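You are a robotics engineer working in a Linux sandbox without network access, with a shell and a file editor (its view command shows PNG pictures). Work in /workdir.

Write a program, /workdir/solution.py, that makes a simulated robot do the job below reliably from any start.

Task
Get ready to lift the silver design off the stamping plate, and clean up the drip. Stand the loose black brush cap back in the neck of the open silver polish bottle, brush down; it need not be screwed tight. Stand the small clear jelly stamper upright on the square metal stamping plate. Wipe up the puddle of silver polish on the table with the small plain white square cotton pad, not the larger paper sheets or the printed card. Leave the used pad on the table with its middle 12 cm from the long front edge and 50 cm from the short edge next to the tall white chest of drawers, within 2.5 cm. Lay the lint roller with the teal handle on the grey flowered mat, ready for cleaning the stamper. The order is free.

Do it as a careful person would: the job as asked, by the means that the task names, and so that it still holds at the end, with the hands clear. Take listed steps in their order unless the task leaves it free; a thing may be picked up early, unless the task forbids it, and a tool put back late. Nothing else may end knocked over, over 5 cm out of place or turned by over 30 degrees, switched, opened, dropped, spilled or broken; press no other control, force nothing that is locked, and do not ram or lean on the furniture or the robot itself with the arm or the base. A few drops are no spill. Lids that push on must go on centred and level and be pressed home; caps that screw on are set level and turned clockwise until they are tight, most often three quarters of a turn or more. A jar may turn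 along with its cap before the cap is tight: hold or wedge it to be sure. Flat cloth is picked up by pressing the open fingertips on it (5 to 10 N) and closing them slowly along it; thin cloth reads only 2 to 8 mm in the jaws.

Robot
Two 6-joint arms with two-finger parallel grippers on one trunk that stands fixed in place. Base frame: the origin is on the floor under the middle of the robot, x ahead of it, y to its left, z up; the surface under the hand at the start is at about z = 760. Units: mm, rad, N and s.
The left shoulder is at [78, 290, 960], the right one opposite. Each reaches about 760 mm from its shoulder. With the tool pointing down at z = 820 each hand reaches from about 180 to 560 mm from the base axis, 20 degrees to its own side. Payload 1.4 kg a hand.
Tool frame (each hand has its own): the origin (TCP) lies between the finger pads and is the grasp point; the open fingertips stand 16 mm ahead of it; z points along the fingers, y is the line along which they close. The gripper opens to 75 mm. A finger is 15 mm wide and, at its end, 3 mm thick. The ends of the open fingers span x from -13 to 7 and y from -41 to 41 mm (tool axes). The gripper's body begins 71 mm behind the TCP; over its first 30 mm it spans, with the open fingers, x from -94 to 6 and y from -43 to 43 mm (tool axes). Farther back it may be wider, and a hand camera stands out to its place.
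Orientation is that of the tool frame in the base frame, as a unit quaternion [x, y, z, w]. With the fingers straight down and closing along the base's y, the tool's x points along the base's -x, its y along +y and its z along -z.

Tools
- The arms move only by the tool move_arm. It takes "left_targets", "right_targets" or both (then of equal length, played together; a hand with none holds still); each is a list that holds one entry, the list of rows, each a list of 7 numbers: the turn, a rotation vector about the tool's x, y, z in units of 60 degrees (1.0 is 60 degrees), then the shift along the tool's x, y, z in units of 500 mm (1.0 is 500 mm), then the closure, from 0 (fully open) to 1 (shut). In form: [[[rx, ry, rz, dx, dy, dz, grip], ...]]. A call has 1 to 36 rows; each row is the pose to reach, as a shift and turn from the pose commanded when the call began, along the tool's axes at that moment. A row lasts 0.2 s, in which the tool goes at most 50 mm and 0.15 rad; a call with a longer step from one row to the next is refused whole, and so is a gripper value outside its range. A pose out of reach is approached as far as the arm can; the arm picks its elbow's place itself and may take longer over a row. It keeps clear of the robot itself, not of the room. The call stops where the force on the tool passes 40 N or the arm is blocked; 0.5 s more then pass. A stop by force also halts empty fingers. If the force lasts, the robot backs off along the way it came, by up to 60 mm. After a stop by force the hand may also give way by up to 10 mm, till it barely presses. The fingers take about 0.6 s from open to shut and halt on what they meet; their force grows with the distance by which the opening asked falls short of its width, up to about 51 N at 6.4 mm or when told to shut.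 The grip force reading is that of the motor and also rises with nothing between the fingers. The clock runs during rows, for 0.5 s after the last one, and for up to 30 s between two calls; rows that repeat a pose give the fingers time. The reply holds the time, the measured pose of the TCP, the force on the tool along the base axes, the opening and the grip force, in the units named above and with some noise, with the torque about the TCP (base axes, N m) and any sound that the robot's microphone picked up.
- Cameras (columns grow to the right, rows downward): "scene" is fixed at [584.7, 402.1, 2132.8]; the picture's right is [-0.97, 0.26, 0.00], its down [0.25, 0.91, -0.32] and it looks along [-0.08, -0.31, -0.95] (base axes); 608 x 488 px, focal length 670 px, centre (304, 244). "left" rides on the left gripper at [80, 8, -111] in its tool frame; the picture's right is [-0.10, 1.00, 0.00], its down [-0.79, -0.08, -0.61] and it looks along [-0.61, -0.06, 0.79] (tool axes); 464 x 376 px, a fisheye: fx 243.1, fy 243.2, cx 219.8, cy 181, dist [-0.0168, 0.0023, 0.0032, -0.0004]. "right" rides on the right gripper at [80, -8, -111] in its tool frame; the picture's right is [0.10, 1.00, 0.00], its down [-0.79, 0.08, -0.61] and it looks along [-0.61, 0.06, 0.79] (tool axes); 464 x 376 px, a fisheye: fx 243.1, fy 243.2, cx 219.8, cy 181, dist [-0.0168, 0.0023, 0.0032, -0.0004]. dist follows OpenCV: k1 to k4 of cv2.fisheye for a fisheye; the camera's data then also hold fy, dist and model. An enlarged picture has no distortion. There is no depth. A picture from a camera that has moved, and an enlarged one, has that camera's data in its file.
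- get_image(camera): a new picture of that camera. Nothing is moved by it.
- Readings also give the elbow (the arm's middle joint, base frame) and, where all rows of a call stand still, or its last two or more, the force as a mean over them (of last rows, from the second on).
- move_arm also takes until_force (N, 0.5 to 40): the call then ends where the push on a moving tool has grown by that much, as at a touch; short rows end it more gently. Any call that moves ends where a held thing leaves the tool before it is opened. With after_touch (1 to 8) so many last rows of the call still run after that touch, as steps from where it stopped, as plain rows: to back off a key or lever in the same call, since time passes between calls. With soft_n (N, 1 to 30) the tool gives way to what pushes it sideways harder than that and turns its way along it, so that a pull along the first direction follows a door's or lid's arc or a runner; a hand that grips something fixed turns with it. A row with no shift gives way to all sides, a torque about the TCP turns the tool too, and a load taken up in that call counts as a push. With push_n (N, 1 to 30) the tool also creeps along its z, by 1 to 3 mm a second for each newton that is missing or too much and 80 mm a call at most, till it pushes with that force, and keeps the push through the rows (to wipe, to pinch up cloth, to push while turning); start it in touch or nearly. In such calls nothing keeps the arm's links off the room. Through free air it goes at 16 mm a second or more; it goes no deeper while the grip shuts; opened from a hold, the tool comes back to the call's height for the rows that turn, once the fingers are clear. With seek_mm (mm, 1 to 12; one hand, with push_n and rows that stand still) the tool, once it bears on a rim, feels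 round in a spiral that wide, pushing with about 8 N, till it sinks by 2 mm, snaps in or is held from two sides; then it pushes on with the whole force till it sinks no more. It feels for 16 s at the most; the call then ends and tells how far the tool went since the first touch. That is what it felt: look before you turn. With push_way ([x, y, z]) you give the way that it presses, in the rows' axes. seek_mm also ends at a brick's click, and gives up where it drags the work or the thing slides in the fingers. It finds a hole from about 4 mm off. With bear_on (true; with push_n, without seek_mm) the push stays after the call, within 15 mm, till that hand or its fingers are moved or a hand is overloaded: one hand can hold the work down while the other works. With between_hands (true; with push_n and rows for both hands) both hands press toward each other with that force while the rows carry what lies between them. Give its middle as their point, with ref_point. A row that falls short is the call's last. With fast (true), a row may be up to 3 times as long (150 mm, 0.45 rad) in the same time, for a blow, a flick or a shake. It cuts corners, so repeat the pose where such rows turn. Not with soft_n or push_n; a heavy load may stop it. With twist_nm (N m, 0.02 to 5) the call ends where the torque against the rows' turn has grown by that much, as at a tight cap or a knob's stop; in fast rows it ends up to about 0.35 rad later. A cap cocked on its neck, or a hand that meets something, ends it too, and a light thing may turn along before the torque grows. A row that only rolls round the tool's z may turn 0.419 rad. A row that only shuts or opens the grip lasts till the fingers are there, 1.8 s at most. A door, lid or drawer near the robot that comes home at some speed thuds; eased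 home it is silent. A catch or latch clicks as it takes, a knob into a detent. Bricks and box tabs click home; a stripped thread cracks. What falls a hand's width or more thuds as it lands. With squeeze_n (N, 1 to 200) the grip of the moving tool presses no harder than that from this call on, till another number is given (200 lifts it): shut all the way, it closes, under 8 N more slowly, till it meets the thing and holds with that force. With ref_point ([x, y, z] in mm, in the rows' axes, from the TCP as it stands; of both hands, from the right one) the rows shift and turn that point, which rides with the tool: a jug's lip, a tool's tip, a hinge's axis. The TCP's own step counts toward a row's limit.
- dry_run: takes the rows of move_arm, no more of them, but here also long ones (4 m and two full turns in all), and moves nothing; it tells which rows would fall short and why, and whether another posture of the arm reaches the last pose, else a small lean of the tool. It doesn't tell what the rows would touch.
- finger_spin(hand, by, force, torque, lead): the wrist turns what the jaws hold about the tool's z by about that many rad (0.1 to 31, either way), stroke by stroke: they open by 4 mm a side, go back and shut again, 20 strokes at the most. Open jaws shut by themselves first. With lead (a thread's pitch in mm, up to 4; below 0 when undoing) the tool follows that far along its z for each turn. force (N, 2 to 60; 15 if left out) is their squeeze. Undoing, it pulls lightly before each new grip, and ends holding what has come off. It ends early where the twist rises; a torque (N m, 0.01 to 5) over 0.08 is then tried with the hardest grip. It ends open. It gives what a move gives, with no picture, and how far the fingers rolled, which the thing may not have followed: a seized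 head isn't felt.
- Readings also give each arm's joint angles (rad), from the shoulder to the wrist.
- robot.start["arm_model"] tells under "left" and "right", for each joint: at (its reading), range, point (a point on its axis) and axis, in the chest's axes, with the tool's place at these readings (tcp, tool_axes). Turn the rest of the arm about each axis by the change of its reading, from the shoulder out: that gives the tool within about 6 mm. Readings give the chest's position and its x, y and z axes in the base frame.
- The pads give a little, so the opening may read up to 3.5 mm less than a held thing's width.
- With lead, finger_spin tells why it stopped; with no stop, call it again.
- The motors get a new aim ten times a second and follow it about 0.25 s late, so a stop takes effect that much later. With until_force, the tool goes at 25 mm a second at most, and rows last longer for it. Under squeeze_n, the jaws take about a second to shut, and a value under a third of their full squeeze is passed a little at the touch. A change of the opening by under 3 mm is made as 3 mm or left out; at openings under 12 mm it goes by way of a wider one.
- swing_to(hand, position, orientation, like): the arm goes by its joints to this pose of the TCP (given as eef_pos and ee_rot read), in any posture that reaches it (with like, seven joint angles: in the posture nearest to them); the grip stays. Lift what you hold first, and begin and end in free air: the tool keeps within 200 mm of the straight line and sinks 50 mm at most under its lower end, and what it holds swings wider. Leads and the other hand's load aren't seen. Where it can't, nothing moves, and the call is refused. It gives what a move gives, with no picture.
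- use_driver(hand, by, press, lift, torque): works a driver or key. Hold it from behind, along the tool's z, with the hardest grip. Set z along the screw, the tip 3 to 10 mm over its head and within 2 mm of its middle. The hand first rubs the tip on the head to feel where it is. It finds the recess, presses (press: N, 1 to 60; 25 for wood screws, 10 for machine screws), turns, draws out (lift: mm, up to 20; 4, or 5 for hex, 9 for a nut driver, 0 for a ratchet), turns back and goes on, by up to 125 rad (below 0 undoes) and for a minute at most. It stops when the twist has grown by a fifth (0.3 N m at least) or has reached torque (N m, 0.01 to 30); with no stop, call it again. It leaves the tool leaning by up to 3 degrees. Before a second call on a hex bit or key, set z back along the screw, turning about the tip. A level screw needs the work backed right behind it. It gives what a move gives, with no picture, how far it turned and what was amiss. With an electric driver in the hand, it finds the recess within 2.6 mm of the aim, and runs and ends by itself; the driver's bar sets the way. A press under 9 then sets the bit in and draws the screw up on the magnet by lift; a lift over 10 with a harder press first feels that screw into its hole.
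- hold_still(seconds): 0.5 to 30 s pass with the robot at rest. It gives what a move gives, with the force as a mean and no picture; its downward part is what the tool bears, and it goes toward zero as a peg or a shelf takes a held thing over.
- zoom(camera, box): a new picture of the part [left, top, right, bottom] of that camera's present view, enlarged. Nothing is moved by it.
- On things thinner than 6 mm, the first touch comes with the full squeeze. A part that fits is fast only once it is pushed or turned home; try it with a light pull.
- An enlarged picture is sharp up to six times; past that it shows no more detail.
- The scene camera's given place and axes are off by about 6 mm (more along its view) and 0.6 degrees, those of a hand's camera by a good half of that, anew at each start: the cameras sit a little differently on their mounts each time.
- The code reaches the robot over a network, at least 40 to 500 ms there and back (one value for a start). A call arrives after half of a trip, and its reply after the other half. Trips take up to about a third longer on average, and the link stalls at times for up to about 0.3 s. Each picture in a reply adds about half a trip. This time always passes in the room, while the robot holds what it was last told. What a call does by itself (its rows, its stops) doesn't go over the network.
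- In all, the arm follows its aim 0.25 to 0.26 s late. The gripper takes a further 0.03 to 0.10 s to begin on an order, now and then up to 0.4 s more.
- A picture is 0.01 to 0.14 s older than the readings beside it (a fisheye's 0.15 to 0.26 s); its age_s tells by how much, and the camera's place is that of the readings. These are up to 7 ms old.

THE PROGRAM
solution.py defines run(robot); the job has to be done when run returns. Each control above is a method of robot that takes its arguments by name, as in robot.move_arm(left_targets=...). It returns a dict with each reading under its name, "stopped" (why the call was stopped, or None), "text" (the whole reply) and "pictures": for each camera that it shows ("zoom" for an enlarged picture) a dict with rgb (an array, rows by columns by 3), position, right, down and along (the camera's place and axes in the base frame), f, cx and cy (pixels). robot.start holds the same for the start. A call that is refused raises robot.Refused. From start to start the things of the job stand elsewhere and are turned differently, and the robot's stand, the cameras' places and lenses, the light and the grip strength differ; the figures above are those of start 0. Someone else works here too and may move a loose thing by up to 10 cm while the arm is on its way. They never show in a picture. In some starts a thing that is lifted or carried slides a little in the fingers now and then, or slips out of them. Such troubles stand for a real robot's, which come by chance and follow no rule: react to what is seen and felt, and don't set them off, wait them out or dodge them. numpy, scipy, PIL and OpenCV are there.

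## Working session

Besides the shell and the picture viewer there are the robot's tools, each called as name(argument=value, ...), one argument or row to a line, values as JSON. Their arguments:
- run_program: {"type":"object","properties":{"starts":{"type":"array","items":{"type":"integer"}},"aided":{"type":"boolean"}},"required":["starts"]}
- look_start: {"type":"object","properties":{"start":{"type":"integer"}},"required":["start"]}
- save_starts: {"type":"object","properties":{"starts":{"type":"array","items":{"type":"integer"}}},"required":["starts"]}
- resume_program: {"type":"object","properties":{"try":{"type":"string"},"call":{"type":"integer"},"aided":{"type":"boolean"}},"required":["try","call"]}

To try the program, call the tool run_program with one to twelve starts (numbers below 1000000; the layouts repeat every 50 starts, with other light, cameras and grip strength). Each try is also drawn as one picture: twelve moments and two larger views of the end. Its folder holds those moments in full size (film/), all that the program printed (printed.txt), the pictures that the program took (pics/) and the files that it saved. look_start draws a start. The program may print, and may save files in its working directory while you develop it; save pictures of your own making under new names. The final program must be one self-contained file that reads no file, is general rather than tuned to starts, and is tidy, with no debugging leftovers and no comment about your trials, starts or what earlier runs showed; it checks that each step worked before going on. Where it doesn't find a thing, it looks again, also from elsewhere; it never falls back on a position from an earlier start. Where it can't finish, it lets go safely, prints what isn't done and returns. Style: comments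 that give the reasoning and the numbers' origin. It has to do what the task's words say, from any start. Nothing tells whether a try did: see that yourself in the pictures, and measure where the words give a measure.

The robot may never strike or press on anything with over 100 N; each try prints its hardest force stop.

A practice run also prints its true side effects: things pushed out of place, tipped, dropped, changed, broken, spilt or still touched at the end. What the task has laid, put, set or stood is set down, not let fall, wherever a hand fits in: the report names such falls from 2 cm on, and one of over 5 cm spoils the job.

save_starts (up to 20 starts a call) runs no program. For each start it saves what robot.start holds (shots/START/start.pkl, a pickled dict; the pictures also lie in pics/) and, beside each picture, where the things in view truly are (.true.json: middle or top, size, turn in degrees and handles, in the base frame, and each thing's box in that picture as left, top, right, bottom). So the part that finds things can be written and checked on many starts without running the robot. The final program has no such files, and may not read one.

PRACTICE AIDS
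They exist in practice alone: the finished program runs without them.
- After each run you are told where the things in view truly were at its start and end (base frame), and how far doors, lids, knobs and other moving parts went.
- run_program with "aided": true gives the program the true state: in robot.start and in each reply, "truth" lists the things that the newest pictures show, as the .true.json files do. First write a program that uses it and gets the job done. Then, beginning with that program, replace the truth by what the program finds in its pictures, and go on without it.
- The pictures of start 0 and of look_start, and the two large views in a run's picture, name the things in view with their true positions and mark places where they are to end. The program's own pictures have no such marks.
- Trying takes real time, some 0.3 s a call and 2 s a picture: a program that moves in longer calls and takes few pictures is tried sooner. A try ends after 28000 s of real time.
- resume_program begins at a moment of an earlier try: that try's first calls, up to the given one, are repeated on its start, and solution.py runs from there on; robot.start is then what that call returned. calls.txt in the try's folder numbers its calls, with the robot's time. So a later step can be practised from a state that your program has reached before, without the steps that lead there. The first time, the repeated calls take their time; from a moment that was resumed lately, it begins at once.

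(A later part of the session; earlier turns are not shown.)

```bash
cd /workdir && cat src/h_job.py; cat devrun.py; cat t93.py; cat t94.py
```

```text
# ---------------------------------------------------------------- wiping

class PadSlide:
    """Slides the pad over the table under the fingertips, along the first route that an arm can do.

    A route is a list of stops: x, y, and within how many mm. The pace is 25 mm a second; slower,
    the pad soaks up no more, and only pushes what it cannot hold ahead of it as one bead.
    """

    OPENING, PUSH, STEP = 24.0, 1, 5.0  # the joints' friction adds some newtons to the push

    def __init__(self, arms, survey, routes):
        self.x, self.pressing = survey[PAD], False
        for self.stops in routes:
            self.cost, self.R, self.arm = min((self.plan(arm, survey) for arm in arms), key=lambda plan: plan[0])
            if np.isfinite(self.cost):
                return
        raise Trouble("neither arm can slide the pad along its way")

    def plan(self, arm, survey):
        """The hand keeps its axes all the way, and a centimetre of reach in hand for its corrections."""
        places = lifted(np.array([self.x[:2]] + [stop[:2] for stop in self.stops]), PAD.z + FINGER[3, 2])
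        azimuth = np.radians(np.arange(-120, 121, 5.0))
        R, cost = leaning(azimuth, 0.0), (azimuth + 0.96 * arm.sign) ** 2  # this way the camera also sees the mat
        for p in polyline(places, 3):
            p = np.tile(p, (len(R), 1))
            cost += stretch(arm, p, R) + crowding(arm, p, R, self.OPENING, survey.obstacles())
            cost[arm.solve(p, R)[1] < 10] = np.inf
        return cost.min(), R[cost.argmin()], arm

    def over(self, height):
        return lifted(self.x, PAD.z + FINGER[3, 2] + height), self.R

    def run(self):
        self.arm.swing([self.arm.aside(300, 400, 0.5), self.arm.solve(*self.over(130))[0]], opening=self.OPENING)
        self.press()
        while self.stops:
            *stop, within = self.stops[0]
            self.slide(stop, within)
            self.stops = self.stops[1:]

    def press(self):
        arm = self.arm
        arm.swing([arm.solve(*self.over(60))[0]], opening=self.OPENING)
        arm.locate()
        for height, reach in ((22, 12), (4, 6)):
            self.x = sight(arm, PAD, self.x, reach)
            arm.approach(*self.over(height))
        self.pressing = True
        arm.play([arm.aim] * 8, push_n=self.PUSH)

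    def slide(self, stop, within):
        """The joints' friction and the pad's slip take up a part of each go, so each is checked by sight."""
        arm = self.arm
        for _ in range(8):
            way, before = lifted(stop - self.x[:2], 0.0), arm.pose()[0]
            if np.linalg.norm(way) < within:
                return
            arm.glide(before + way, self.STEP, push_n=self.PUSH)
            arm.locate()
            here = arm.pose()[0]
            self.x = sight(arm, PAD, self.x + at_height(here - before, 0), 10)
            if np.linalg.norm(here[:2] - self.x[:2]) > 14:  # the fingers have slid toward its edge
                self.release()
                self.press()
        if np.linalg.norm(stop - self.x[:2]) > within + 10:
            raise Trouble("the pad does not follow the fingers")

    def clings(self, pressed):
        """Whether the pad has come up with the fingers, wholly or by an edge; flat, it scores over 0.45."""
        view = self.arm.picture()
        held, flat = PAD.fit(view.placed(pressed.C, pressed.R), self.x, 5)[1], PAD.fit(view, self.x, 10)[1]
        return flat < max(held, 0.4)

    def release(self):
        """Takes the sideways pull off, lest the hand flick the pad, and lifts.

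        A wet pad can cling to the fingertips; then they are spread farther before the next lift.
        """
        arm = self.arm
        for opening in (32, 50, OPEN) if self.pressing else ():
            p, R = arm.forward(arm.joints())
            arm.play(arm.rows([arm.inverse(at_height(p, arm.aim[0][2]), R)[0]], 8))
            arm.jaws(opening)
            pressed = arm.camera()
            for _ in range(4):  # the aim has crept down by an unknown way
                if arm.camera().C[2] < pressed.C[2] + 14:
                    arm.glide(arm.pose()[0] + 18 * UP, 4)
            arm.locate()
            if not self.clings(pressed):
                break
            arm.glide(self.over(2)[0], 4)
        if self.pressing:
            arm.rise(30)
            arm.swing([arm.inverse(*arm.aim)[0]])
        self.pressing = False


# ---------------------------------------------------------------- the job

class Job:
    """Looks, does the first step that is still open, and looks again, till all are done."""

    TRIES = 4
    FROM_FRONT, FROM_SIDE = 120.0, 500.0  # the pad's place
    # From where the right hand sees an edge of the table and the mat: x and y from the mat, z, lean.
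    FRONT_VIEWS = (-300, -360, 1000, 0), (-300, -400, 1000, 0), (-300, -400, 1030, 0.15)
    SIDE_VIEWS = (-230, -430, 1000, 0.15), (-260, -480, 1020, 0.2), (-230, -470, 980, 0.1)

    def __init__(self, robot):
        self.robot = robot
        self.arms = [Arm(robot, side) for side in ("right", "left")]
        for arm in self.arms:
            for y in (470, 400, 330):  # over the plain table the fingers' outlines are clear
                arm.swing([arm.aside(300, y, 0.6)])
                if arm.find_fingers():
                    break
            arm.park()
        self.mat = thrice(lambda: Mat(SceneCamera(robot)))
        for arm in self.arms:
            self.calibrate(arm)
        self.survey = self.pad_goal = self.lean = None
        self.left = {}
        self.wipes = 0

    def calibrate(self, arm):
        """Sees the mat in postures as different as those that the steps will need."""
        arm.mat = self.mat
        for x, y, z, lean, roll in ((-130, 90, 900, 0.25, 0), (-60, 60, 880, 0.55, 1.5), (-60, 60, 880, 0.55, -1.5),
                                    (-30, 40, 880, 0.75, 0)):
            p = at_height(self.mat.centre + [x, -arm.sign * y, 0], z)
            q, spare = arm.solve(p, leaning(np.arctan2(*(p - arm.shoulder)[1::-1]), lean) @ turn(2, roll))
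            if spare > 3:
                arm.swing([q])
                arm.locate()
        arm.park()

    # -- finding

    def other_plans(self):
        yield self.survey.around()
        yield from self.hand_plans(0.6)

    def hand_plans(self, step):
        """The parts of the table that each hand can get over."""
        for arm in self.arms[::-1]:
            plans = []
            for x, y, lean in ((-290, 380, 0), (-290, 130, 0), (-130, 100, 0.35), (-130, 300, 0.35)):
                p = at_height(self.mat.centre + [x, -arm.sign * y, 0], 960)
                out = unit((p - arm.shoulder) * [1, 1, 0])
                R = leaning(np.arctan2(out[1], out[0]), lean)
                if np.isfinite(stretch(arm, p, R)):
                    arm.swing([arm.solve(p, R)[0]], opening=OPEN)
                    centre = at_height(p + 250 * lean * out, MAT_Z)
                    plans.append(Plan([arm.locate() or arm.picture()], centre, (190, 190), step))
            arm.park()
            yield from plans

    def need(self, *shapes):
        plans = self.other_plans()
        while missing := [shape for shape in shapes if self.survey[shape] is None]:
            plan = next(plans, None)
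            if plan is None:
                raise Trouble(f"{missing[0].name} is nowhere to be seen")
            for shape in missing:
                self.survey.seek(shape, plan)

    def edge_by_hand(self, poses, *rays):
        """A table's edge as the right hand sees it, best from where it also sees the mat and thus knows its place."""
        arm, edge = self.arms[0], None
        for dx, dy, z, lean in poses:
            p = at_height(self.mat.centre + [dx, dy, 0], z)
            arm.swing([arm.aside(300, 400, 0.5), arm.solve(p, leaning(-0.4, lean))[0]], opening=OPEN)
            self.robot.hold_still(seconds=0.5)
            picture = arm.picture()
            located = self.mat.locate(picture, 12) or self.mat.locate(picture, 36)
            seen = table_edge([located or picture], *rays)
            edge = seen or edge
            if seen and located:
                break
        if edge is None:
            raise Trouble("the table's edge is not to be seen")
        return edge

    def find_pad_goal(self):
        """Measures from the table's edges. The chest of drawers is on the robot's right.

        That corner is beyond the scene camera's picture, and the robot's stand may hide the front edge.
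        """
        if self.pad_goal is None:
            x, back = self.mat.centre[0] - 220, heading(np.pi)
            try:
                front, out = (table_edge([self.mat.scene.picture()], np.array([x, -250, TABLE_Z]), back, 200)
                              or self.edge_by_hand(self.FRONT_VIEWS, np.array([x, -550, TABLE_Z]), back, 80))
                right = np.cross(UP, out)
                start = front - 40 * out + (-500 - front[1]) / right[1] * right  # only at the corner is the floor beyond
                side, _ = self.edge_by_hand(self.SIDE_VIEWS, start, right, 21)
            finally:
                self.arms[0].park()
            self.pad_goal = (front - self.FROM_FRONT * out + ((side - front) @ right - self.FROM_SIDE) * right)[:2]
        return self.pad_goal

    # -- the steps, and how each is seen to be done

    def perform(self, action):
        try:
            action.run()
        finally:
            with contextlib.suppress(Trouble):
                action.release()
            action.arm.withdraw()

    def cap_is_in(self):
        return self.survey[CAPPED] is not None and np.linalg.norm(self.lean) < STRAIGHT

    def put_cap_in(self):
        apart = self.survey[CAP] is not None and self.survey[BOTTLE] is not None
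        if self.lean is None or apart:
            self.need(CAP, BOTTLE)
            action = CapErrand(self.arms, self.survey)
        else:
            action = CapPinch(self.arms, self.survey, self.left[CAPPED], self.lean)
        try:
            self.perform(action)
        finally:
            if action.lean is not None:
                self.left[CAPPED], self.lean = action.bottle, action.lean

    def stamper_stands(self):
        stamper, plate = self.survey[STAMPER], self.survey[PLATE]
        return stamper is not None and plate is not None and np.linalg.norm(stamper - plate[:2]) < 12

    def stand_stamper(self):
        self.need(STAMPER, PLATE)
        if not self.stamper_stands():
            self.left[STAMPER] = self.survey[PLATE]
            self.perform(StamperErrand(self.arms, self.survey))

    def roller_lies(self):
        x = self.survey[ROLLER]
        return x is not None and self.survey.on_mat(lifted(x, MAT_Z) + np.outer([-60, 95], heading(x[2])), 0).all()

    def lay_roller(self):
        self.need(ROLLER)
        if not self.roller_lies():
            self.perform(RollerErrand(self.arms, self.survey))

    def is_wiped(self):
        """The pad is full with about four fifths of the puddle's 1100 mm²; the rest can only be thinned out."""
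        left = sum(map(len, self.survey.puddles(self.survey.wide)))
        return self.wipes > 0 and left < (150 if self.wipes == 1 else 350)

    def find_puddle(self):
        for plan in itertools.chain([self.survey.wide], self.hand_plans(1.0)):
            for puddle in self.survey.puddles(plan):
                return puddle.mean(0)
        raise Trouble("the puddle is nowhere to be seen")

    def wipe(self):
        """Round the puddle, then through it in one straight stroke that goes on to the pad's place.

        What the pad cannot hold would be left as a bead where the stroke turns or ends; a long
        stroke rubs it out. The lane leaves room for half the puddle and half the pad's diagonal.
        """
        self.need(PAD)
        goal, middle = (*self.find_pad_goal(), 6), self.find_puddle()
        axes = -turn(2, self.mat.yaw)[:2, :2].T  # away from the mat, and to the right

        def stop(aside, along, within):
            return (*(middle[:2] + [aside, along] @ axes), within)

        pad, place = ((np.array(p[:2]) - middle[:2]) @ axes.T for p in (self.survey[PAD], goal))
        lane = [stop(68, along, 12) for along in (62, -62) if along < pad[1] + 30]
        slant = np.clip(place[0] / max(place[1], 1), -0.25, 0.25)
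        strokes = [[stop(-62 * s, -62, 5), stop(far * s, far, 35), goal] for s, far in ((slant, 200), (0, 150))]
        strokes += [[stop(0, -62, 5), stop(0, far, 20)] for far in (200, 150, 100)]  # for the other arm to go on
        slide = PadSlide(self.arms, self.survey, [lane + stroke for stroke in strokes])
        to_come = len(slide.stops) - len(lane) - 1
        try:
            self.slide_pad(slide)
        finally:
            self.wipes += len(slide.stops) <= to_come

    def pad_lies(self):
        """Of the 25 mm allowed, 8 are kept for the errors of measuring."""
        pad = self.survey[PAD]
        return pad is not None and self.pad_goal is not None and np.linalg.norm(pad[:2] - self.pad_goal) < 17

    def leave_pad(self):
        """Where no arm reaches both the pad and its place, one brings it half way for the other."""
        self.need(PAD)
        goal = self.find_pad_goal()
        if not self.pad_lies():
            half_way = (goal + self.survey[PAD][:2]) / 2
            self.slide_pad(PadSlide(self.arms, self.survey, [[(*goal, 6)], [(*half_way, 15)]]))

    def slide_pad(self, slide):
        try:
            self.perform(slide)
        finally:
            self.left[PAD] = slide.x

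    def work(self):
        """Returns the steps that are not done. The cap is first, since it lies against the plate."""
        steps = {"stand the brush cap in the bottle": (self.cap_is_in, self.put_cap_in),
                 "stand the stamper on the plate": (self.stamper_stands, self.stand_stamper),
                 "lay the lint roller on the mat": (self.roller_lies, self.lay_roller),
                 "wipe up the puddle": (self.is_wiped, self.wipe),
                 "leave the pad at its place": (self.pad_lies, self.leave_pad)}
        tries = dict.fromkeys(steps, 0)
        while True:
            self.survey = thrice(lambda: Survey(self.mat, self.left))
            undone = [name for name, (done, _) in steps.items() if not done()]
            name = min(undone, key=lambda name: tries[name] // 2, default=None)  # after two tries, others go first
            if name is None or tries[name] >= self.TRIES:
                return undone
            tries[name] += 1
            try:
                steps[name][1]()
            except (Trouble, self.robot.Refused) as trouble:
                print(f"Could not {name} this time: {trouble}")


def run(robot):
    try:
        undone = Job(robot).work()
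    except (Trouble, robot.Refused) as trouble:
        print(f"The job is not done: {trouble}")
        return
    print("Not done: " + "; ".join(undone) if undone else "All steps are done.")
"""development wrapper: the sources plus logging"""
import sys,time,traceback; sys.path.insert(0,'/workdir')
import dev,numpy as np
M=dev.load();np.set_printoptions(precision=1,suppress=True,linewidth=200)
LOG=open('log.txt','w');ST={}
def log(*a): print(f"[{ST['r'].n if 'r' in ST else 0}]",*a,file=LOG,flush=True)
def wrap(owner,name,after=None,before=None):
    f=getattr(owner,name)
    def g(*a,**k):
        if before: before(*a,**k)
        r=f(*a,**k)
        if after: after(r,*a,**k)
        return r
    setattr(owner,name,g)
def fit_after(r,shape,view,x,reach,edges=None):
    if edges is None and view.C[2]<1500:
        log('   fit',shape.name,'moved',r[0][:2]-x[:2],np.degrees(r[0][2:]-x[2:]),f'score {r[1]:.2f} reach {reach} camz {view.C[2]:.0f}');dev.keep('fit',view,name=shape.name,x0=x,x=r[0],score=r[1],n=ST['r'].n,reach=reach)
wrap(M.Shape,'fit',fit_after)
def seek_before(S,shape,plan): pass
def survey_after(r,S,mat,left):
    c=mat.centre;log('SURVEY',' | '.join(f"{k.name[4:]} {np.r_[v[:2]-c[:2],np.degrees(v[2:])]}" for k,v in S.places.items()),'stands',len(S.stands),'puddles',[len(p) for p in S.puddles(S.wide)],'scores',ST.pop('sc',''))
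    for v in mat.views: dev.keep('mat',v,centre=c,yaw=mat.yaw,n=ST['r'].n)
    dev.keep('wideplan',S.wide.view,n=ST['r'].n)
wrap(M.Survey,'__init__',survey_after)
def find_after(r,shape,plan,*a):
    if r: ST['sc']=ST.get('sc','')+f" {shape.name.split()[-1] if shape is not M.CAPPED else 'capped'} "+'/'.join(f'{s:.2f}' for x,s in [r[0]]+[q for q in r if np.linalg.norm(q[0][:2]-r[0][0][:2])>20][:1])
wrap(M.Shape,'find',find_after);wrap(M.Roller,'find',find_after)
def errand_after(r,e,arms,survey):
    R=M.compose(e.goal,e.grip)[1];log('ERRAND',e.SHAPE.name,e.arm.side,f'cost {e.cost:.1f} lean at place {np.degrees(np.arccos(-R[2,2])):.0f}','grip',e.grip[0],'goal',e.goal[0]-survey.mat.centre,f'{np.degrees(np.arctan2(e.goal[1][1,0],e.goal[1][0,0])):.0f}')
wrap(M.Errand,'__init__',errand_after)
wrap(M.PadSlide,'__init__',lambda r,e,*a:log('PADSLIDE',e.arm.side,f'cost {e.cost:.1f}',np.array(e.stops)))
def settle_before(a,*x): ST['n0']=ST['r'].n
wrap(M.Arm,'settle',lambda r,a,p,*x:log(f'  settle x{(ST["r"].n-ST["n0"])//3} z {p[2]:.0f}',a.pose()[0]-p),settle_before)
wrap(M.Arm,'approach',lambda r,a,p,R:log(f'  approach z {p[2]:.0f}',a.pose()[0]-p,f'{np.degrees(np.linalg.norm(M.rotvec(a.pose()[1]@R.T))):.1f}deg'))
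wrap(M.Arm,'locate',lambda r,a:r is None and log('   no locate at',a.pose()[0]))
wrap(M.Arm,'find_fingers',lambda r,a:r or log('no fingers'))
wrap(M.Arm,'jaws',lambda r,a,o,**k:log('  jaws',o,r))
wrap(M.Errand,'travel',lambda r,e,b:log('  travelled, height',round(e.arm.pose()[0][2]-M.compose(e.base,e.grip)[0][2]),'w',e.arm.width()))
def truth_of(e):
    T=[t for t in ST['r'].last.get('truth') or [] if 'centre' in t];c=e.arm.mat.centre;o=''
    for t in T:
        if t['name']=='flowered work mat': ST['off']=np.r_[c[:2]-t['centre'][:2],0]
    return {t['name']:t for t in sorted(T,key=lambda t:t['centre'][1])}
def grip_before(e,*o): ST['g']=e.grip
def grip_after(view,e,*o):
    p,R=ST['g'];q,Q=e.grip;a=M.rotvec(R.T@Q)[1];log('   grip slip',Q.T@(p-q),f'{np.degrees(a):.1f} q {ST.get("q",0):.2f} w {e.arm.width()}')
    dev.keep('grip',view,name=e.SHAPE.name,taken=ST['g'],grip=e.grip,mount=e.arm.mount,n=ST['r'].n,x=e.x,bottle=getattr(e,'bottle',None),truth=truth_of(e),pose=e.arm.pose())
wrap(M.Errand,'look_at_grip',grip_after,grip_before)
wrap(M,'search',lambda r,*a:ST.update(q=r[1]))
def cap_truth(e):
    T=truth_of(e)
    if 'polish brush cap' in T and 'silver stamping polish' in T:
        L=[t for t in ST['r'].last['truth'] if t['name']=='polish brush cap' and 'centre' in t];b=T['silver stamping polish'];c=min(L,key=lambda t:np.linalg.norm(np.subtract(t['centre'],b['centre'])))
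        return f"true {np.array(c['centre'])-[*b['centre'][:2],0]} tilt {c['tilt']} bottle {b['centre']}"
    return ''
def steer_after(r,e,s,h,*b):
    d=e.where(32)-e.where(31);log(f'  steer s {s:.0f} h {h:.0f} miss',r,f'tilt {np.degrees(np.arccos(-d[2])):.1f} | mid',e.where(30.5)+[0,0,808.5],cap_truth(e))
wrap(M.CapErrand,'steer',steer_after)
wrap(M.CapErrand,'hover',lambda r,e,s,*b:log(f' HOVER {s:.0f} after {(ST["r"].n-ST["n0"])//3} at',e.where(s),cap_truth(e)),settle_before)
wrap(M.CapErrand,'look_at_lean',lambda r,e:log(f' LEAN {e.lean} q {ST["q"]:.2f}',cap_truth(e)))
wrap(M.CapPinch,'__init__',lambda r,e,*a:log('CAPPINCH',e.arm.side,f'cost {e.cost:.1f}',e.lean))
wrap(M.PadSlide,'press',lambda r,e:log('  pressed',e.arm.pose()[0]-e.over(0)[0]))
wrap(M.PadSlide,'slide',lambda r,e,stop,w:log('  slid, pad off',e.x[:2]-stop,'hand off pad',e.arm.pose()[0]-e.over(0)[0],'F',e.arm.reply[e.arm.side+'_contact_force']))
wrap(M.PadSlide,'clings',lambda r,e,p:log('  clings',r,'lift',e.arm.camera().C-p.C))
def edge_after(r,views,start,out,half):
    log('  edge',start,out,r);views[0].C[2]<1500 and dev.keep('edge',views[0])
wrap(M,'table_edge',edge_after)
def goal_after(r,j):
    d=j.mat.local(M.at_height(r,761))-[-298,-250];log('PAD GOAL error',d);ST['goal']=d
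wrap(M.Job,'find_pad_goal',lambda r,j:'goal' in ST or goal_after(r,j))
import json;OPT=json.load(open('/workdir/opts.json'))
M.Job.TRIES=OPT.get('tries',2)
for k in OPT.get('skip',[]): setattr(M.Job,k,lambda j:True)
if OPT.get('force'):
    hov=M.CapErrand.hover
    def forced(e,s,off=0.0):
        if s==M.CAP_LENGTH and 'forced' not in ST:
            ST['forced']=1;hov(e,s);off=OPT['force']*M.heading(float(e.bottle[0]*7.3))[:2];log('FORCED',off);e.steer(s,3,off);e.steer(s,3,off);return
        return hov(e,s,off)
    M.CapErrand.hover=forced
M.print=lambda *a:(log(*a),print(*a))
def run(robot):
    robot=ST['r']=dev.Rec(robot);t=time.time()
    try: M.run(robot)
    except Exception: log(traceback.format_exc());print(traceback.format_exc()[-900:])
    print('calls',robot.n,'time',robot.last.get('time'),f'real {time.time()-t:.0f}s','goal err',ST.get('goal'))
import dev,glob,numpy as np,pickle,os,cv2
M=dev.load();np.set_printoptions(precision=2,suppress=True,linewidth=220)
def data():
    if os.path.exists('v/plates.pkl'): D=pickle.load(open('v/plates.pkl','rb'))
    else:
        D=[];done=set()
        for f in sorted(glob.glob('runs/04[89]*/views.pkl')+glob.glob('runs/05[012]*/views.pkl'))[::-1]:
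            run=f.split('/')[1]
            if run[4:] in done: continue
            done.add(run[4:]);V=[v for v in dev.views(run,M) if v.tag=='mat'];ns=sorted({v.extra['n'] for v in V})
            for n in {ns[0],ns[min(1,len(ns)-1)],ns[min(2,len(ns)-1)]}:
                vs=[v for v in V if v.extra['n']==n];c=vs[0].extra['centre'];P=M.Plan(vs,c+[-9,12,0],(70,70),.4,25)
                D.append((run,n,c,{k:(dict(v.__dict__) if k=='view' else v) for k,v in P.__dict__.items()}))
        pickle.dump(D,open('v/plates.pkl','wb'))
    out=[]
    for run,n,c,d in D:
        P=M.Plan.__new__(M.Plan);P.__dict__.update(d);P.view=M.View.__new__(M.View);P.view.__dict__.update(d['view']);out.append((run,n,c,P))
    return out
def margins(shape,D):
    R=[]
    for run,n,c,P in D:
        F=shape.find(P,12);e=[np.linalg.norm(x[:2]-c[:2]-[-9,12]) for x,s in F]
        good=max([s for (x,s),d in zip(F,e) if d<4.5],default=-1);bad=max([(s,d) for (x,s),d in zip(F,e) if d>=4.5],default=(0,0));R.append((round(float(good-bad[0]),2),round(float(good),2),int(bad[1]),run[9:],n))
    R.sort();print(len(R),R[:12],'least good',min(r[1] for r in R))
if __name__=='__main__':
    D=data();margins(M.PLATE,D)
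    from PIL import Image
    ims=[]
    for run,n,c,P in D:
        if run[9:] in ('28','26','2'):
            detail=np.abs(P.blurred(P.relief,.4)-P.blurred(P.relief,1.));busy=np.minimum(P.blurred(np.minimum(detail,.04),3)/.02,1)
            d2=np.abs(P.relief-P.blurred(P.relief,.4));
            ims.append(np.vstack([cv2.resize(a,(150,150),interpolation=cv2.INTER_AREA) for a in (M.grey(P.view.rgb),busy*255,np.clip(P.blurred(d2,1.5)*8000,0,255))]))
    Image.fromarray(np.hstack(ims).astype(np.uint8)).save('v/b.png')
from t93 import *
D=data()
def sides(P,x):
    middle=M.lifted(x,762.);rgb=cv2.GaussianBlur(np.float32(P.view.rgb),(0,0),1.5)
    L=np.array(M.PLATE.lines(x,None))-middle
    a,b=(np.percentile(np.log(P.view.sample(middle+k*L,rgb)+12),25,axis=1) for k in (.92,1.1))
    d=a-b;return d
if __name__=='__main__':
  V=[v for v in dev.views('052_start28',M) if v.tag=='mat'];ns=sorted({v.extra['n'] for v in V})
  for n in (ns[0],ns[4]):
    vs=[v for v in V if v.extra['n']==n];c=vs[0].extra['centre'];P=M.Plan(vs,c,(143,210),.4,25)
    for x,s in M.PLATE.find(P,12)[:5]:
        d=sides(P,x);print(n,x[:2]-c[:2],f'{s:.2f}','lum',d.mean(1)*100,'chroma',np.linalg.norm(d-d.mean(1)[:,None],axis=1)*100)
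```

```bash
cd /workdir && cat > t95.py <<'EOF'
from t94 import *
def weakest(P,x):
    d=sides(P,x);lum=d.mean(1);ch=np.linalg.norm(d-lum[:,None],axis=1)
    return ch.min()*100,np.abs(lum).min()*100,np.hypot(ch,0.15*lum).min()*100
V=[v for v in dev.views('052_start28',M) if v.tag=='mat'];ns=sorted({v.extra['n'] for v in V})
for n in ns:
    vs=[v for v in V if v.extra['n']==n];c=vs[0].extra['centre'];D.append(('052_start28',n,c,M.Plan(vs,c,(143,210),.4,25)))
G=[];B=[]
for run,n,c,P in D:
    for x,s in M.PLATE.find(P,12):
        e=np.linalg.norm(x[:2]-c[:2]-[-9,12]);w=weakest(P,x)
        (G if e<4.5 else B).append((run[9:],n,round(float(s),2),int(e),*[round(float(a),1) for a in w]))
pickle.dump((G,B),open('v/gb.pkl','wb'))
print(sorted(G,key=lambda g:g[-1])[:25]);print(sorted([b for b in B if b[2]>0.25],key=lambda g:-g[2])[:30])
EOF
python t95.py
```

```text
[('27', 236, 0.52, 4, 0.2, 2.2, 0.4), ('13', 209, 0.61, 3, 0.4, 2.5, 0.5), ('11', 52, 0.59, 3, 0.5, 4.3, 0.8), ('0', 213, 0.6, 3, 0.8, 2.2, 0.8), ('0', 160, 0.59, 3, 0.8, 2.5, 0.9), ('28', 58, 0.22, 3, 1.0, 4.6, 1.2), ('25', 58, 0.56, 3, 0.7, 7.2, 1.3), ('7', 49, 0.52, 3, 1.0, 4.7, 1.5), ('28', 500, 0.39, 0, 1.2, 2.8, 1.6), ('11', 52, 0.54, 3, 1.5, 5.1, 1.7), ('28', 287, 0.44, 0, 2.0, 3.3, 2.1), ('28', 413, 0.4, 0, 1.9, 2.4, 2.1), ('11', 52, 0.95, 0, 0.9, 13.2, 2.2), ('10', 64, 0.56, 3, 1.6, 6.3, 2.2), ('10', 190, 0.6, 2, 1.9, 7.5, 2.2), ('10', 216, 0.59, 2, 1.9, 8.1, 2.3), ('19', 256, 0.56, 3, 2.4, 0.7, 2.4), ('28', 351, 0.42, 0, 2.3, 3.1, 2.4), ('28', 225, 0.44, 0, 2.3, 2.2, 2.6), ('28', 175, 0.42, 0, 2.5, 2.7, 2.6), ('28', 175, 0.42, 0, 2.5, 2.7, 2.6), ('28', 225, 0.45, 0, 2.3, 2.2, 2.6), ('13', 52, 0.61, 3, 2.4, 8.3, 2.7), ('16', 58, 0.5, 2, 2.7, 7.7, 2.9), ('28', 58, 0.36, 0, 1.5, 8.8, 3.0)]
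[('23', 177, 0.66, 5, 0.5, 4.6, 0.9), ('23', 216, 0.66, 5, 1.0, 4.0, 1.1), ('22', 163, 0.66, 9, 0.6, 1.4, 0.6), ('20', 175, 0.66, 8, 1.1, 1.2, 1.1), ('20', 196, 0.66, 8, 0.8, 1.4, 0.8), ('29', 225, 0.65, 11, 1.4, 15.4, 2.7), ('29', 225, 0.65, 8, 0.5, 1.8, 0.5), ('29', 190, 0.65, 8, 0.1, 1.9, 0.3), ('29', 190, 0.65, 11, 1.1, 15.5, 2.6), ('23', 177, 0.65, 9, 0.3, 1.5, 0.4), ('23', 216, 0.65, 9, 0.4, 1.4, 0.4), ('5', 261, 0.64, 8, 0.6, 0.3, 0.6), ('12', 186, 0.64, 9, 0.5, 1.5, 0.6), ('12', 224, 0.64, 9, 0.4, 1.0, 0.4), ('1', 180, 0.64, 8, 0.4, 4.8, 0.8), ('24', 204, 0.63, 8, 0.3, 1.2, 0.4), ('24', 166, 0.63, 8, 0.3, 1.1, 0.3), ('14', 192, 0.63, 8, 0.6, 0.5, 0.6), ('14', 239, 0.63, 8, 0.4, 0.4, 0.4), ('7', 146, 0.63, 8, 0.0, 0.6, 0.1), ('7', 169, 0.63, 8, 0.6, 0.1, 0.6), ('8', 176, 0.63, 9, 0.4, 1.4, 0.4), ('3', 216, 0.63, 8, 0.1, 1.4, 0.2), ('3', 189, 0.63, 8, 0.7, 2.0, 0.7), ('2', 182, 0.63, 8, 0.4, 2.1, 0.5), ('10', 190, 0.63, 9, 1.1, 0.7, 1.1), ('23', 177, 0.62, 11, 1.9, 4.0, 3.2), ('23', 216, 0.62, 11, 1.6, 4.2, 3.1), ('14', 192, 0.62, 12, 1.3, 15.3, 2.6), ('14', 239, 0.62, 12, 1.4, 14.7, 2.6)]
```

```bash
cd /workdir && python - <<'EOF'
import pickle,collections
G,B=pickle.load(open('v/gb.pkl','rb'))
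for k in (0,.1,.15,.2,.3):
  for cap in (2.,2.5):
    f=lambda r:r[2]+k*(min(r[-1]/cap,1)-1)
    g=collections.defaultdict(lambda:-1);b=collections.defaultdict(lambda:(-1,0))
    for r in G: g[r[:2]]=max(g[r[:2]],f(r))
    for r in B: b[r[:2]]=max(b[r[:2]],(f(r),r[3]))
    R=sorted((round(g[s]-b[s][0],2),round(g[s],2),b[s][1],s[0]) for s in g);print(k,cap,R[:9],min(r[1] for r in R))
EOF
```

```text
0 2.0 [(-0.07, 0.39, 21, '28'), (-0.07, 0.4, 21, '28'), (-0.04, 0.37, 207, '28'), (-0.03, 0.42, 20, '28'), (0.01, 0.42, 207, '28'), (0.03, 0.44, 207, '28'), (0.05, 0.45, 207, '28'), (0.34, 0.85, 13, '7'), (0.37, 0.89, 12, '18')] 0.37
0 2.5 [(-0.07, 0.39, 21, '28'), (-0.07, 0.4, 21, '28'), (-0.04, 0.37, 207, '28'), (-0.03, 0.42, 20, '28'), (0.01, 0.42, 207, '28'), (0.03, 0.44, 207, '28'), (0.05, 0.45, 207, '28'), (0.34, 0.85, 13, '7'), (0.37, 0.89, 12, '18')] 0.37
0.1 2.0 [(-0.01, 0.37, 21, '28'), (0.01, 0.4, 21, '28'), (0.02, 0.42, 20, '28'), (0.04, 0.37, 207, '28'), (0.09, 0.42, 207, '28'), (0.09, 0.44, 197, '28'), (0.13, 0.45, 207, '28'), (0.4, 0.85, 13, '7'), (0.4, 0.89, 12, '18')] 0.37
0.1 2.5 [(-0.02, 0.35, 21, '28'), (-0.0, 0.38, 21, '28'), (0.03, 0.42, 20, '28'), (0.04, 0.37, 207, '28'), (0.08, 0.42, 197, '28'), (0.09, 0.42, 207, '28'), (0.13, 0.45, 207, '28'), (0.4, 0.92, 8, '17'), (0.41, 0.85, 13, '7')] 0.35
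0.15 2.0 [(0.03, 0.36, 21, '28'), (0.05, 0.4, 21, '28'), (0.05, 0.42, 20, '28'), (0.08, 0.37, 207, '28'), (0.11, 0.44, 197, '28'), (0.13, 0.42, 207, '28'), (0.17, 0.45, 207, '28'), (0.4, 0.92, 8, '17'), (0.41, 0.87, 11, '5')] 0.36
0.15 2.5 [(0.01, 0.34, 21, '28'), (0.03, 0.38, 21, '28'), (0.06, 0.41, 20, '28'), (0.09, 0.37, 207, '28'), (0.11, 0.42, 197, '28'), (0.14, 0.42, 207, '28'), (0.18, 0.45, 207, '28'), (0.4, 0.92, 8, '17'), (0.41, 0.87, 11, '5')] 0.34
0.2 2.0 [(0.06, 0.35, 21, '28'), (0.08, 0.42, 20, '28'), (0.09, 0.4, 21, '28'), (0.12, 0.37, 151, '28'), (0.14, 0.44, 197, '28'), (0.17, 0.42, 197, '28'), (0.21, 0.45, 207, '28'), (0.4, 0.92, 8, '17'), (0.41, 0.87, 11, '5')] 0.35
0.2 2.5 [(0.03, 0.32, 21, '28'), (0.07, 0.37, 21, '28'), (0.09, 0.41, 20, '28'), (0.13, 0.37, 207, '28'), (0.13, 0.41, 197, '28'), (0.18, 0.42, 207, '28'), (0.22, 0.45, 207, '28'), (0.4, 0.92, 8, '17'), (0.41, 0.87, 11, '5')] 0.32
0.3 2.0 [(0.12, 0.33, 21, '28'), (0.13, 0.42, 20, '28'), (0.16, 0.37, 151, '28'), (0.16, 0.4, 197, '28'), (0.19, 0.44, 197, '28'), (0.23, 0.42, 197, '28'), (0.27, 0.45, 151, '28'), (0.4, 0.92, 8, '17'), (0.41, 0.87, 11, '5')] 0.33
0.3 2.5 [(0.09, 0.28, 21, '28'), (0.13, 0.35, 21, '28'), (0.15, 0.41, 20, '28'), (0.17, 0.39, 197, '28'), (0.2, 0.37, 151, '28'), (0.26, 0.42, 197, '28'), (0.3, 0.45, 151, '28'), (0.4, 0.92, 8, '17'), (0.41, 0.87, 11, '5')] 0.28
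```

```bash
cd /workdir && ls runs/052_start29 | head -20; cat runs/052_start29/printed.txt | tail -20; grep -n -i "ERRAND\|SURVEY\|Could\|travelled" runs/052_start29/log.txt | cut -c1-260
```

```text
calls.pkl
calls.txt
film
film.png
log.txt
pics
printed.txt
solution.py
views.pkl
Could not lay the lint roller on the mat this time: the left arm was stopped: stopped in row 9 (left hand): the held thing left the tool; the commanded pose is now the measured one
All steps are done.
calls 479 time None real 998s goal err [ 2.9 -2.6]
1:[52] SURVEY open bottle [ -97.8 -180.3] | plate [-8.8 11.4 36.8] | stamper [107.1 136.4] | lint roller [-187.9  349.    91. ] | cotton pad [-247.9 -150.8    8.2] stands 3 puddles [1249] scores  bottle 0.65/0.28 capped 0.43/0.30 plate 0.99/0.38 cap 0.57/0.37 
2:[64] ERRAND the brush cap right cost 0.3 lean at place 52 grip [-12.4   0.  780.7] goal [ 354.8 -803.3   57.2] 126
11:[94]   travelled, height 25 w 15.0
60:[190] SURVEY capped bottle [ -98.  -180.5] | plate [-8.  11.8 36.8] | stamper [107.  136.3] | lint roller [-188.   348.8   91. ] | cotton pad [-248.1 -150.9    8. ] stands 3 puddles [1163] scores  cap 0.70/0.55 bottle 0.28/0.26 capped 0.54/0.29 plate 1.32/0
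70:[225] SURVEY capped bottle [ -98.1 -178.5] | plate [-8.  11.8 36.8] | stamper [107.  136.2] | lint roller [-188.   348.8   91. ] | cotton pad [-248.  -150.9    8.2] stands 3 puddles [1165] scores  bottle 0.32/0.28 capped 0.79/0.29 plate 1.32/0.44 cap 0.40/0
71:[225] ERRAND the stamper left cost 1.0 lean at place 50 grip [  0.   0. 801.] goal [  -8.    11.8 -760. ] 0
80:[252]   travelled, height 3 w 32.2
87:[284] SURVEY capped bottle [ -98.1 -178.5] | plate [-8.8 11.  36.8] | stamper [-9.4 10.2] | lint roller [-187.9  348.8   90.9] | cotton pad [-248.1 -150.9    8. ] stands 3 puddles [1171] scores  bottle 0.33/0.28 capped 0.79/0.30 plate 1.14/0.39 cap 0.37/0.3
88:[284] ERRAND the lint roller left cost 0.9 lean at place 20 grip [-42.    0.  781.3] goal [ -14.6  102.  -760. ] 30
104:[311] Could not lay the lint roller on the mat this time: the left arm was stopped: stopped in row 9 (left hand): the held thing left the tool; the commanded pose is now the measured one
105:[324] SURVEY capped bottle [ -98.1 -178.6] | plate [-8.8 11.  36.8] | stamper [-9.3 10.2] | lint roller [-82.4 217.6  53.4] | cotton pad [-248.1 -150.9    8. ] stands 2 puddles [1165] scores  bottle 0.33/0.28 capped 0.79/0.24 plate 1.14/0.41 cap 0.35/0.34 
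106:[324] ERRAND the lint roller left cost 1.3 lean at place 20 grip [-56.    0.  781.3] goal [  -6.6  102.  -760. ] 30
115:[348]   travelled, height 50 w 14.5
121:[376] SURVEY capped bottle [ -98.1 -178.5] | plate [-8.8 11.  36.8] | stamper [-10.    9.8] | lint roller [-21.1  93.4  29.6] | cotton pad [-248.  -150.9    8.2] stands 3 puddles [1158] scores  bottle 0.34/0.29 capped 0.79/0.26 plate 1.11/0.43 cap 0.44/0.3
187:[479] SURVEY capped bottle [ -98.1 -178.6] | plate [-8.8 11.  36.8] | stamper [-9.9  9.8] | lint roller [-21.2  93.5  29.7] | cotton pad [-293.9 -253.5    8.8] stands 3 puddles [77] scores  bottle 0.34/0.29 capped 0.80/0.27 plate 1.11/0.43 cap 0.49/0.39 st
```

```bash
cd /workdir && grep -n -i "ERRAND\|SURVEY\|Could\|travelled\|settle" runs/052_start14/log.txt | cut -c1-200; echo; grep -n -i -A12 "PADSLIDE" runs/052_start17/log.txt | cut -c1-200 | head -90
```

```text
1:[61] SURVEY open bottle [-120.7  -63.7] | plate [-8.7 11.9 35.8] | brush cap [-20.8 -20.   24.4] | stamper [ 94.9 184.8] | lint roller [-280.3  229.4   34.6] | cotton pad [-249.8 -147.4    7.5] stan
2:[61] ERRAND the brush cap right cost 0.7 lean at place 50 grip [-13.    0.  780.6] goal [ 451.5 -579.    57.2] 138
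8:[78]   settle x2 z 788 [-0.6  0.3 -3. ]
9:[87]   settle x3 z 781 [ 0.5  1.  -1.7]
11:[94]   travelled, height 28 w 14.8
57:[192] SURVEY capped bottle [-121.5  -64.5] | plate [-8.  12.4 36. ] | stamper [ 94.6 184.9] | lint roller [-281.   229.4   34.6] | cotton pad [-250.3 -147.3    7.7] stands 3 puddles [978] scores  b
62:[205]   settle x1 z 840 [-1.8  0.8 -0.2]
63:[214]   settle x3 z 832 [-0.3 -0.4 -1.5]
67:[239] SURVEY capped bottle [-122.  -64.] | plate [-8.  12.4 36. ] | stamper [ 94.6 184.9] | lint roller [-280.9  229.4   34.6] | cotton pad [-250.3 -147.3    7.7] stands 3 puddles [760] scores  bot
68:[239] ERRAND the stamper left cost 2.9 lean at place 50 grip [  0.   0. 801.] goal [  -8.    12.4 -760. ] -8
74:[259]   settle x3 z 808 [-0.4 -0.5 -4.9]
75:[268]   settle x3 z 801 [-0.   0.5 -3.5]
77:[275]   travelled, height -1 w 31.7
82:[294]   travelled, height 29 w 31.7
85:[301]   settle x1 z 799 [ 1.5 -2.1  2. ]
87:[308] Could not stand the stamper on the plate this time: the left hand does not get to where it is sent
88:[327] SURVEY capped bottle [-122.  -64.] | plate [-8.5 11.3 36.2] | stamper [ 95.7 184.5] | lint roller [-281.   229.4   34.7] | cotton pad [-250.3 -147.3    7.7] stands 3 puddles [742] scores  bot
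89:[327] ERRAND the stamper left cost 3.0 lean at place 60 grip [  0.   0. 801.] goal [  -8.5   11.3 -760. ] -15
95:[341]   settle x1 z 808 [-0.8 -0.  -1.2]
96:[350]   settle x3 z 801 [ 1.  -0.5  2.5]
98:[357]   travelled, height 16 w 32.2
103:[369]   settle x2 z 810 [1.  0.1 1.5]
105:[395] SURVEY capped bottle [-122.  -64.] | plate [-8.5 11.3 36. ] | stamper [-10.   13.3] | lint roller [-281.   229.4   34.7] | cotton pad [-250.3 -147.3    7.7] stands 3 puddles [749] scores  bo
106:[395] ERRAND the lint roller left cost 1.4 lean at place 35 grip [-42.    0.  780.9] goal [  -5.5  102.1 -760. ] 22
116:[412]   settle x2 z 788 [-0.7  1.1 -1.3]
119:[418]   settle x2 z 781 [ 0.2 -0.1 -0.1]
122:[425]   travelled, height 57 w 15.6
126:[436]   settle x2 z 785 [ 0.2 -0.6 -0.2]
128:[465] SURVEY capped bottle [-122.  -64.] | plate [-8.5 11.3 36. ] | stamper [-10.   13.3] | lint roller [ -1.4 101.5  22.7] | cotton pad [-250.3 -147.3    7.7] stands 3 puddles [744] scores  bottl
173:[554] SURVEY capped bottle [-122.  -64.] | plate [-8.5 11.3 36. ] | stamper [-10.   13.3] | lint roller [ -1.4 101.5  22.7] | cotton pad [-303.4 -246.1    6.2] stands 3 puddles [186] scores  bottl
214:[635] SURVEY capped bottle [-122.   -64.1] | plate [-8.5 11.3 36. ] | stamper [-10.   13.3] | lint roller [ -1.4 101.5  22.7] | cotton pad [-302.1 -246.8    4.5] stands 3 puddles [] scores  bottle

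99:[312] PADSLIDE right cost 0.7 [[ 225.9  -56.7   12. ]
100- [ 226.9   67.3   12. ]
101- [ 306.8   66.6    5. ]
102- [ 254.6 -195.    35. ]
103- [ 244.1 -247.4    6. ]]
104-[317]    fit the cotton pad moved [0.3 0. ] [-0.4] score 1.10 reach 3 camz 953
105-[317]    fit the cotton pad moved [0.4 0. ] [-0.4] score 1.10 reach 12 camz 953
106-[320]   approach z 800 [1.8 1.3 4. ] 1.3deg
107-[321]    fit the cotton pad moved [ 0.1 -0.2] [0.4] score 0.86 reach 3 camz 916
108-[321]    fit the cotton pad moved [ 0.1 -0.2] [0.4] score 0.86 reach 6 camz 916
109-[324]   approach z 782 [-0.3 -0.6 -0.7] 1.3deg
110-[325]   pressed [-0.7 -0.3  2.5]
111-[329]    fit the cotton pad moved [ 0.5 -0.2] [-0.7] score 0.64 reach 10 camz 893
--
154:[418] PADSLIDE right cost 1.7 [[ 199.4  -87.2   12. ]
155- [ 200.4   36.8   12. ]
156- [ 274.5   36.2    5. ]
157- [ 246.4 -225.6   35. ]
158- [ 244.1 -247.4    6. ]]
159-[423]    fit the cotton pad moved [2.9 1. ] [1.3] score 0.75 reach 3 camz 951
160-[423]    fit the cotton pad moved [2.8 1.1] [1.2] score 0.74 reach 12 camz 951
161-[426]   approach z 800 [1.8 0.5 2.7] 1.0deg
162-[427]    fit the cotton pad moved [0.1 0.6] [-0.2] score 0.54 reach 3 camz 914
163-[427]    fit the cotton pad moved [0.1 0.6] [-0.2] score 0.54 reach 6 camz 914
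164-[430]   approach z 782 [-0.  -1.6  0.5] 0.7deg
165-[431]   pressed [ 0.3 -1.6  4.1]
166-[434]    no locate at [199.9 -99.2 781.7]
--
185:[480] PADSLIDE right cost 0.8 [[ 244.1 -247.4    6. ]]
186-[484]    no locate at [202.  -99.6 837. ]
187-[485]    fit the cotton pad moved [-3.3  1.1] [0.2] score 0.40 reach 3 camz 950
188-[485]    fit the cotton pad moved [-3.4  1.1] [0.] score 0.40 reach 12 camz 950
189-[488]    no locate at [202.3 -97.4 801.6]
190-[488]   approach z 800 [3.1 1.8 2.1] 0.8deg
191-[489]    fit the cotton pad moved [-0.1 -1.5] [7.1] score 0.16 reach 3 camz 914
192-[489]    fit the cotton pad moved [-0.1 -1.5] [7.1] score 0.16 reach 6 camz 914
193-[492]    no locate at [ 199.9 -100.4  782.3]
194-[492]   approach z 782 [0.8 0.4 0.8] 0.9deg
195-[493]   pressed [ 0.7 -0.1  4. ]
196-[497]    fit the cotton pad moved [1.7 4.4] [-8.1] score 0.57 reach 10 camz 899
197-[497]    fit the cotton pad moved [1.7 4.4] [-8.3] score 0.57 reach 3 camz 899
```

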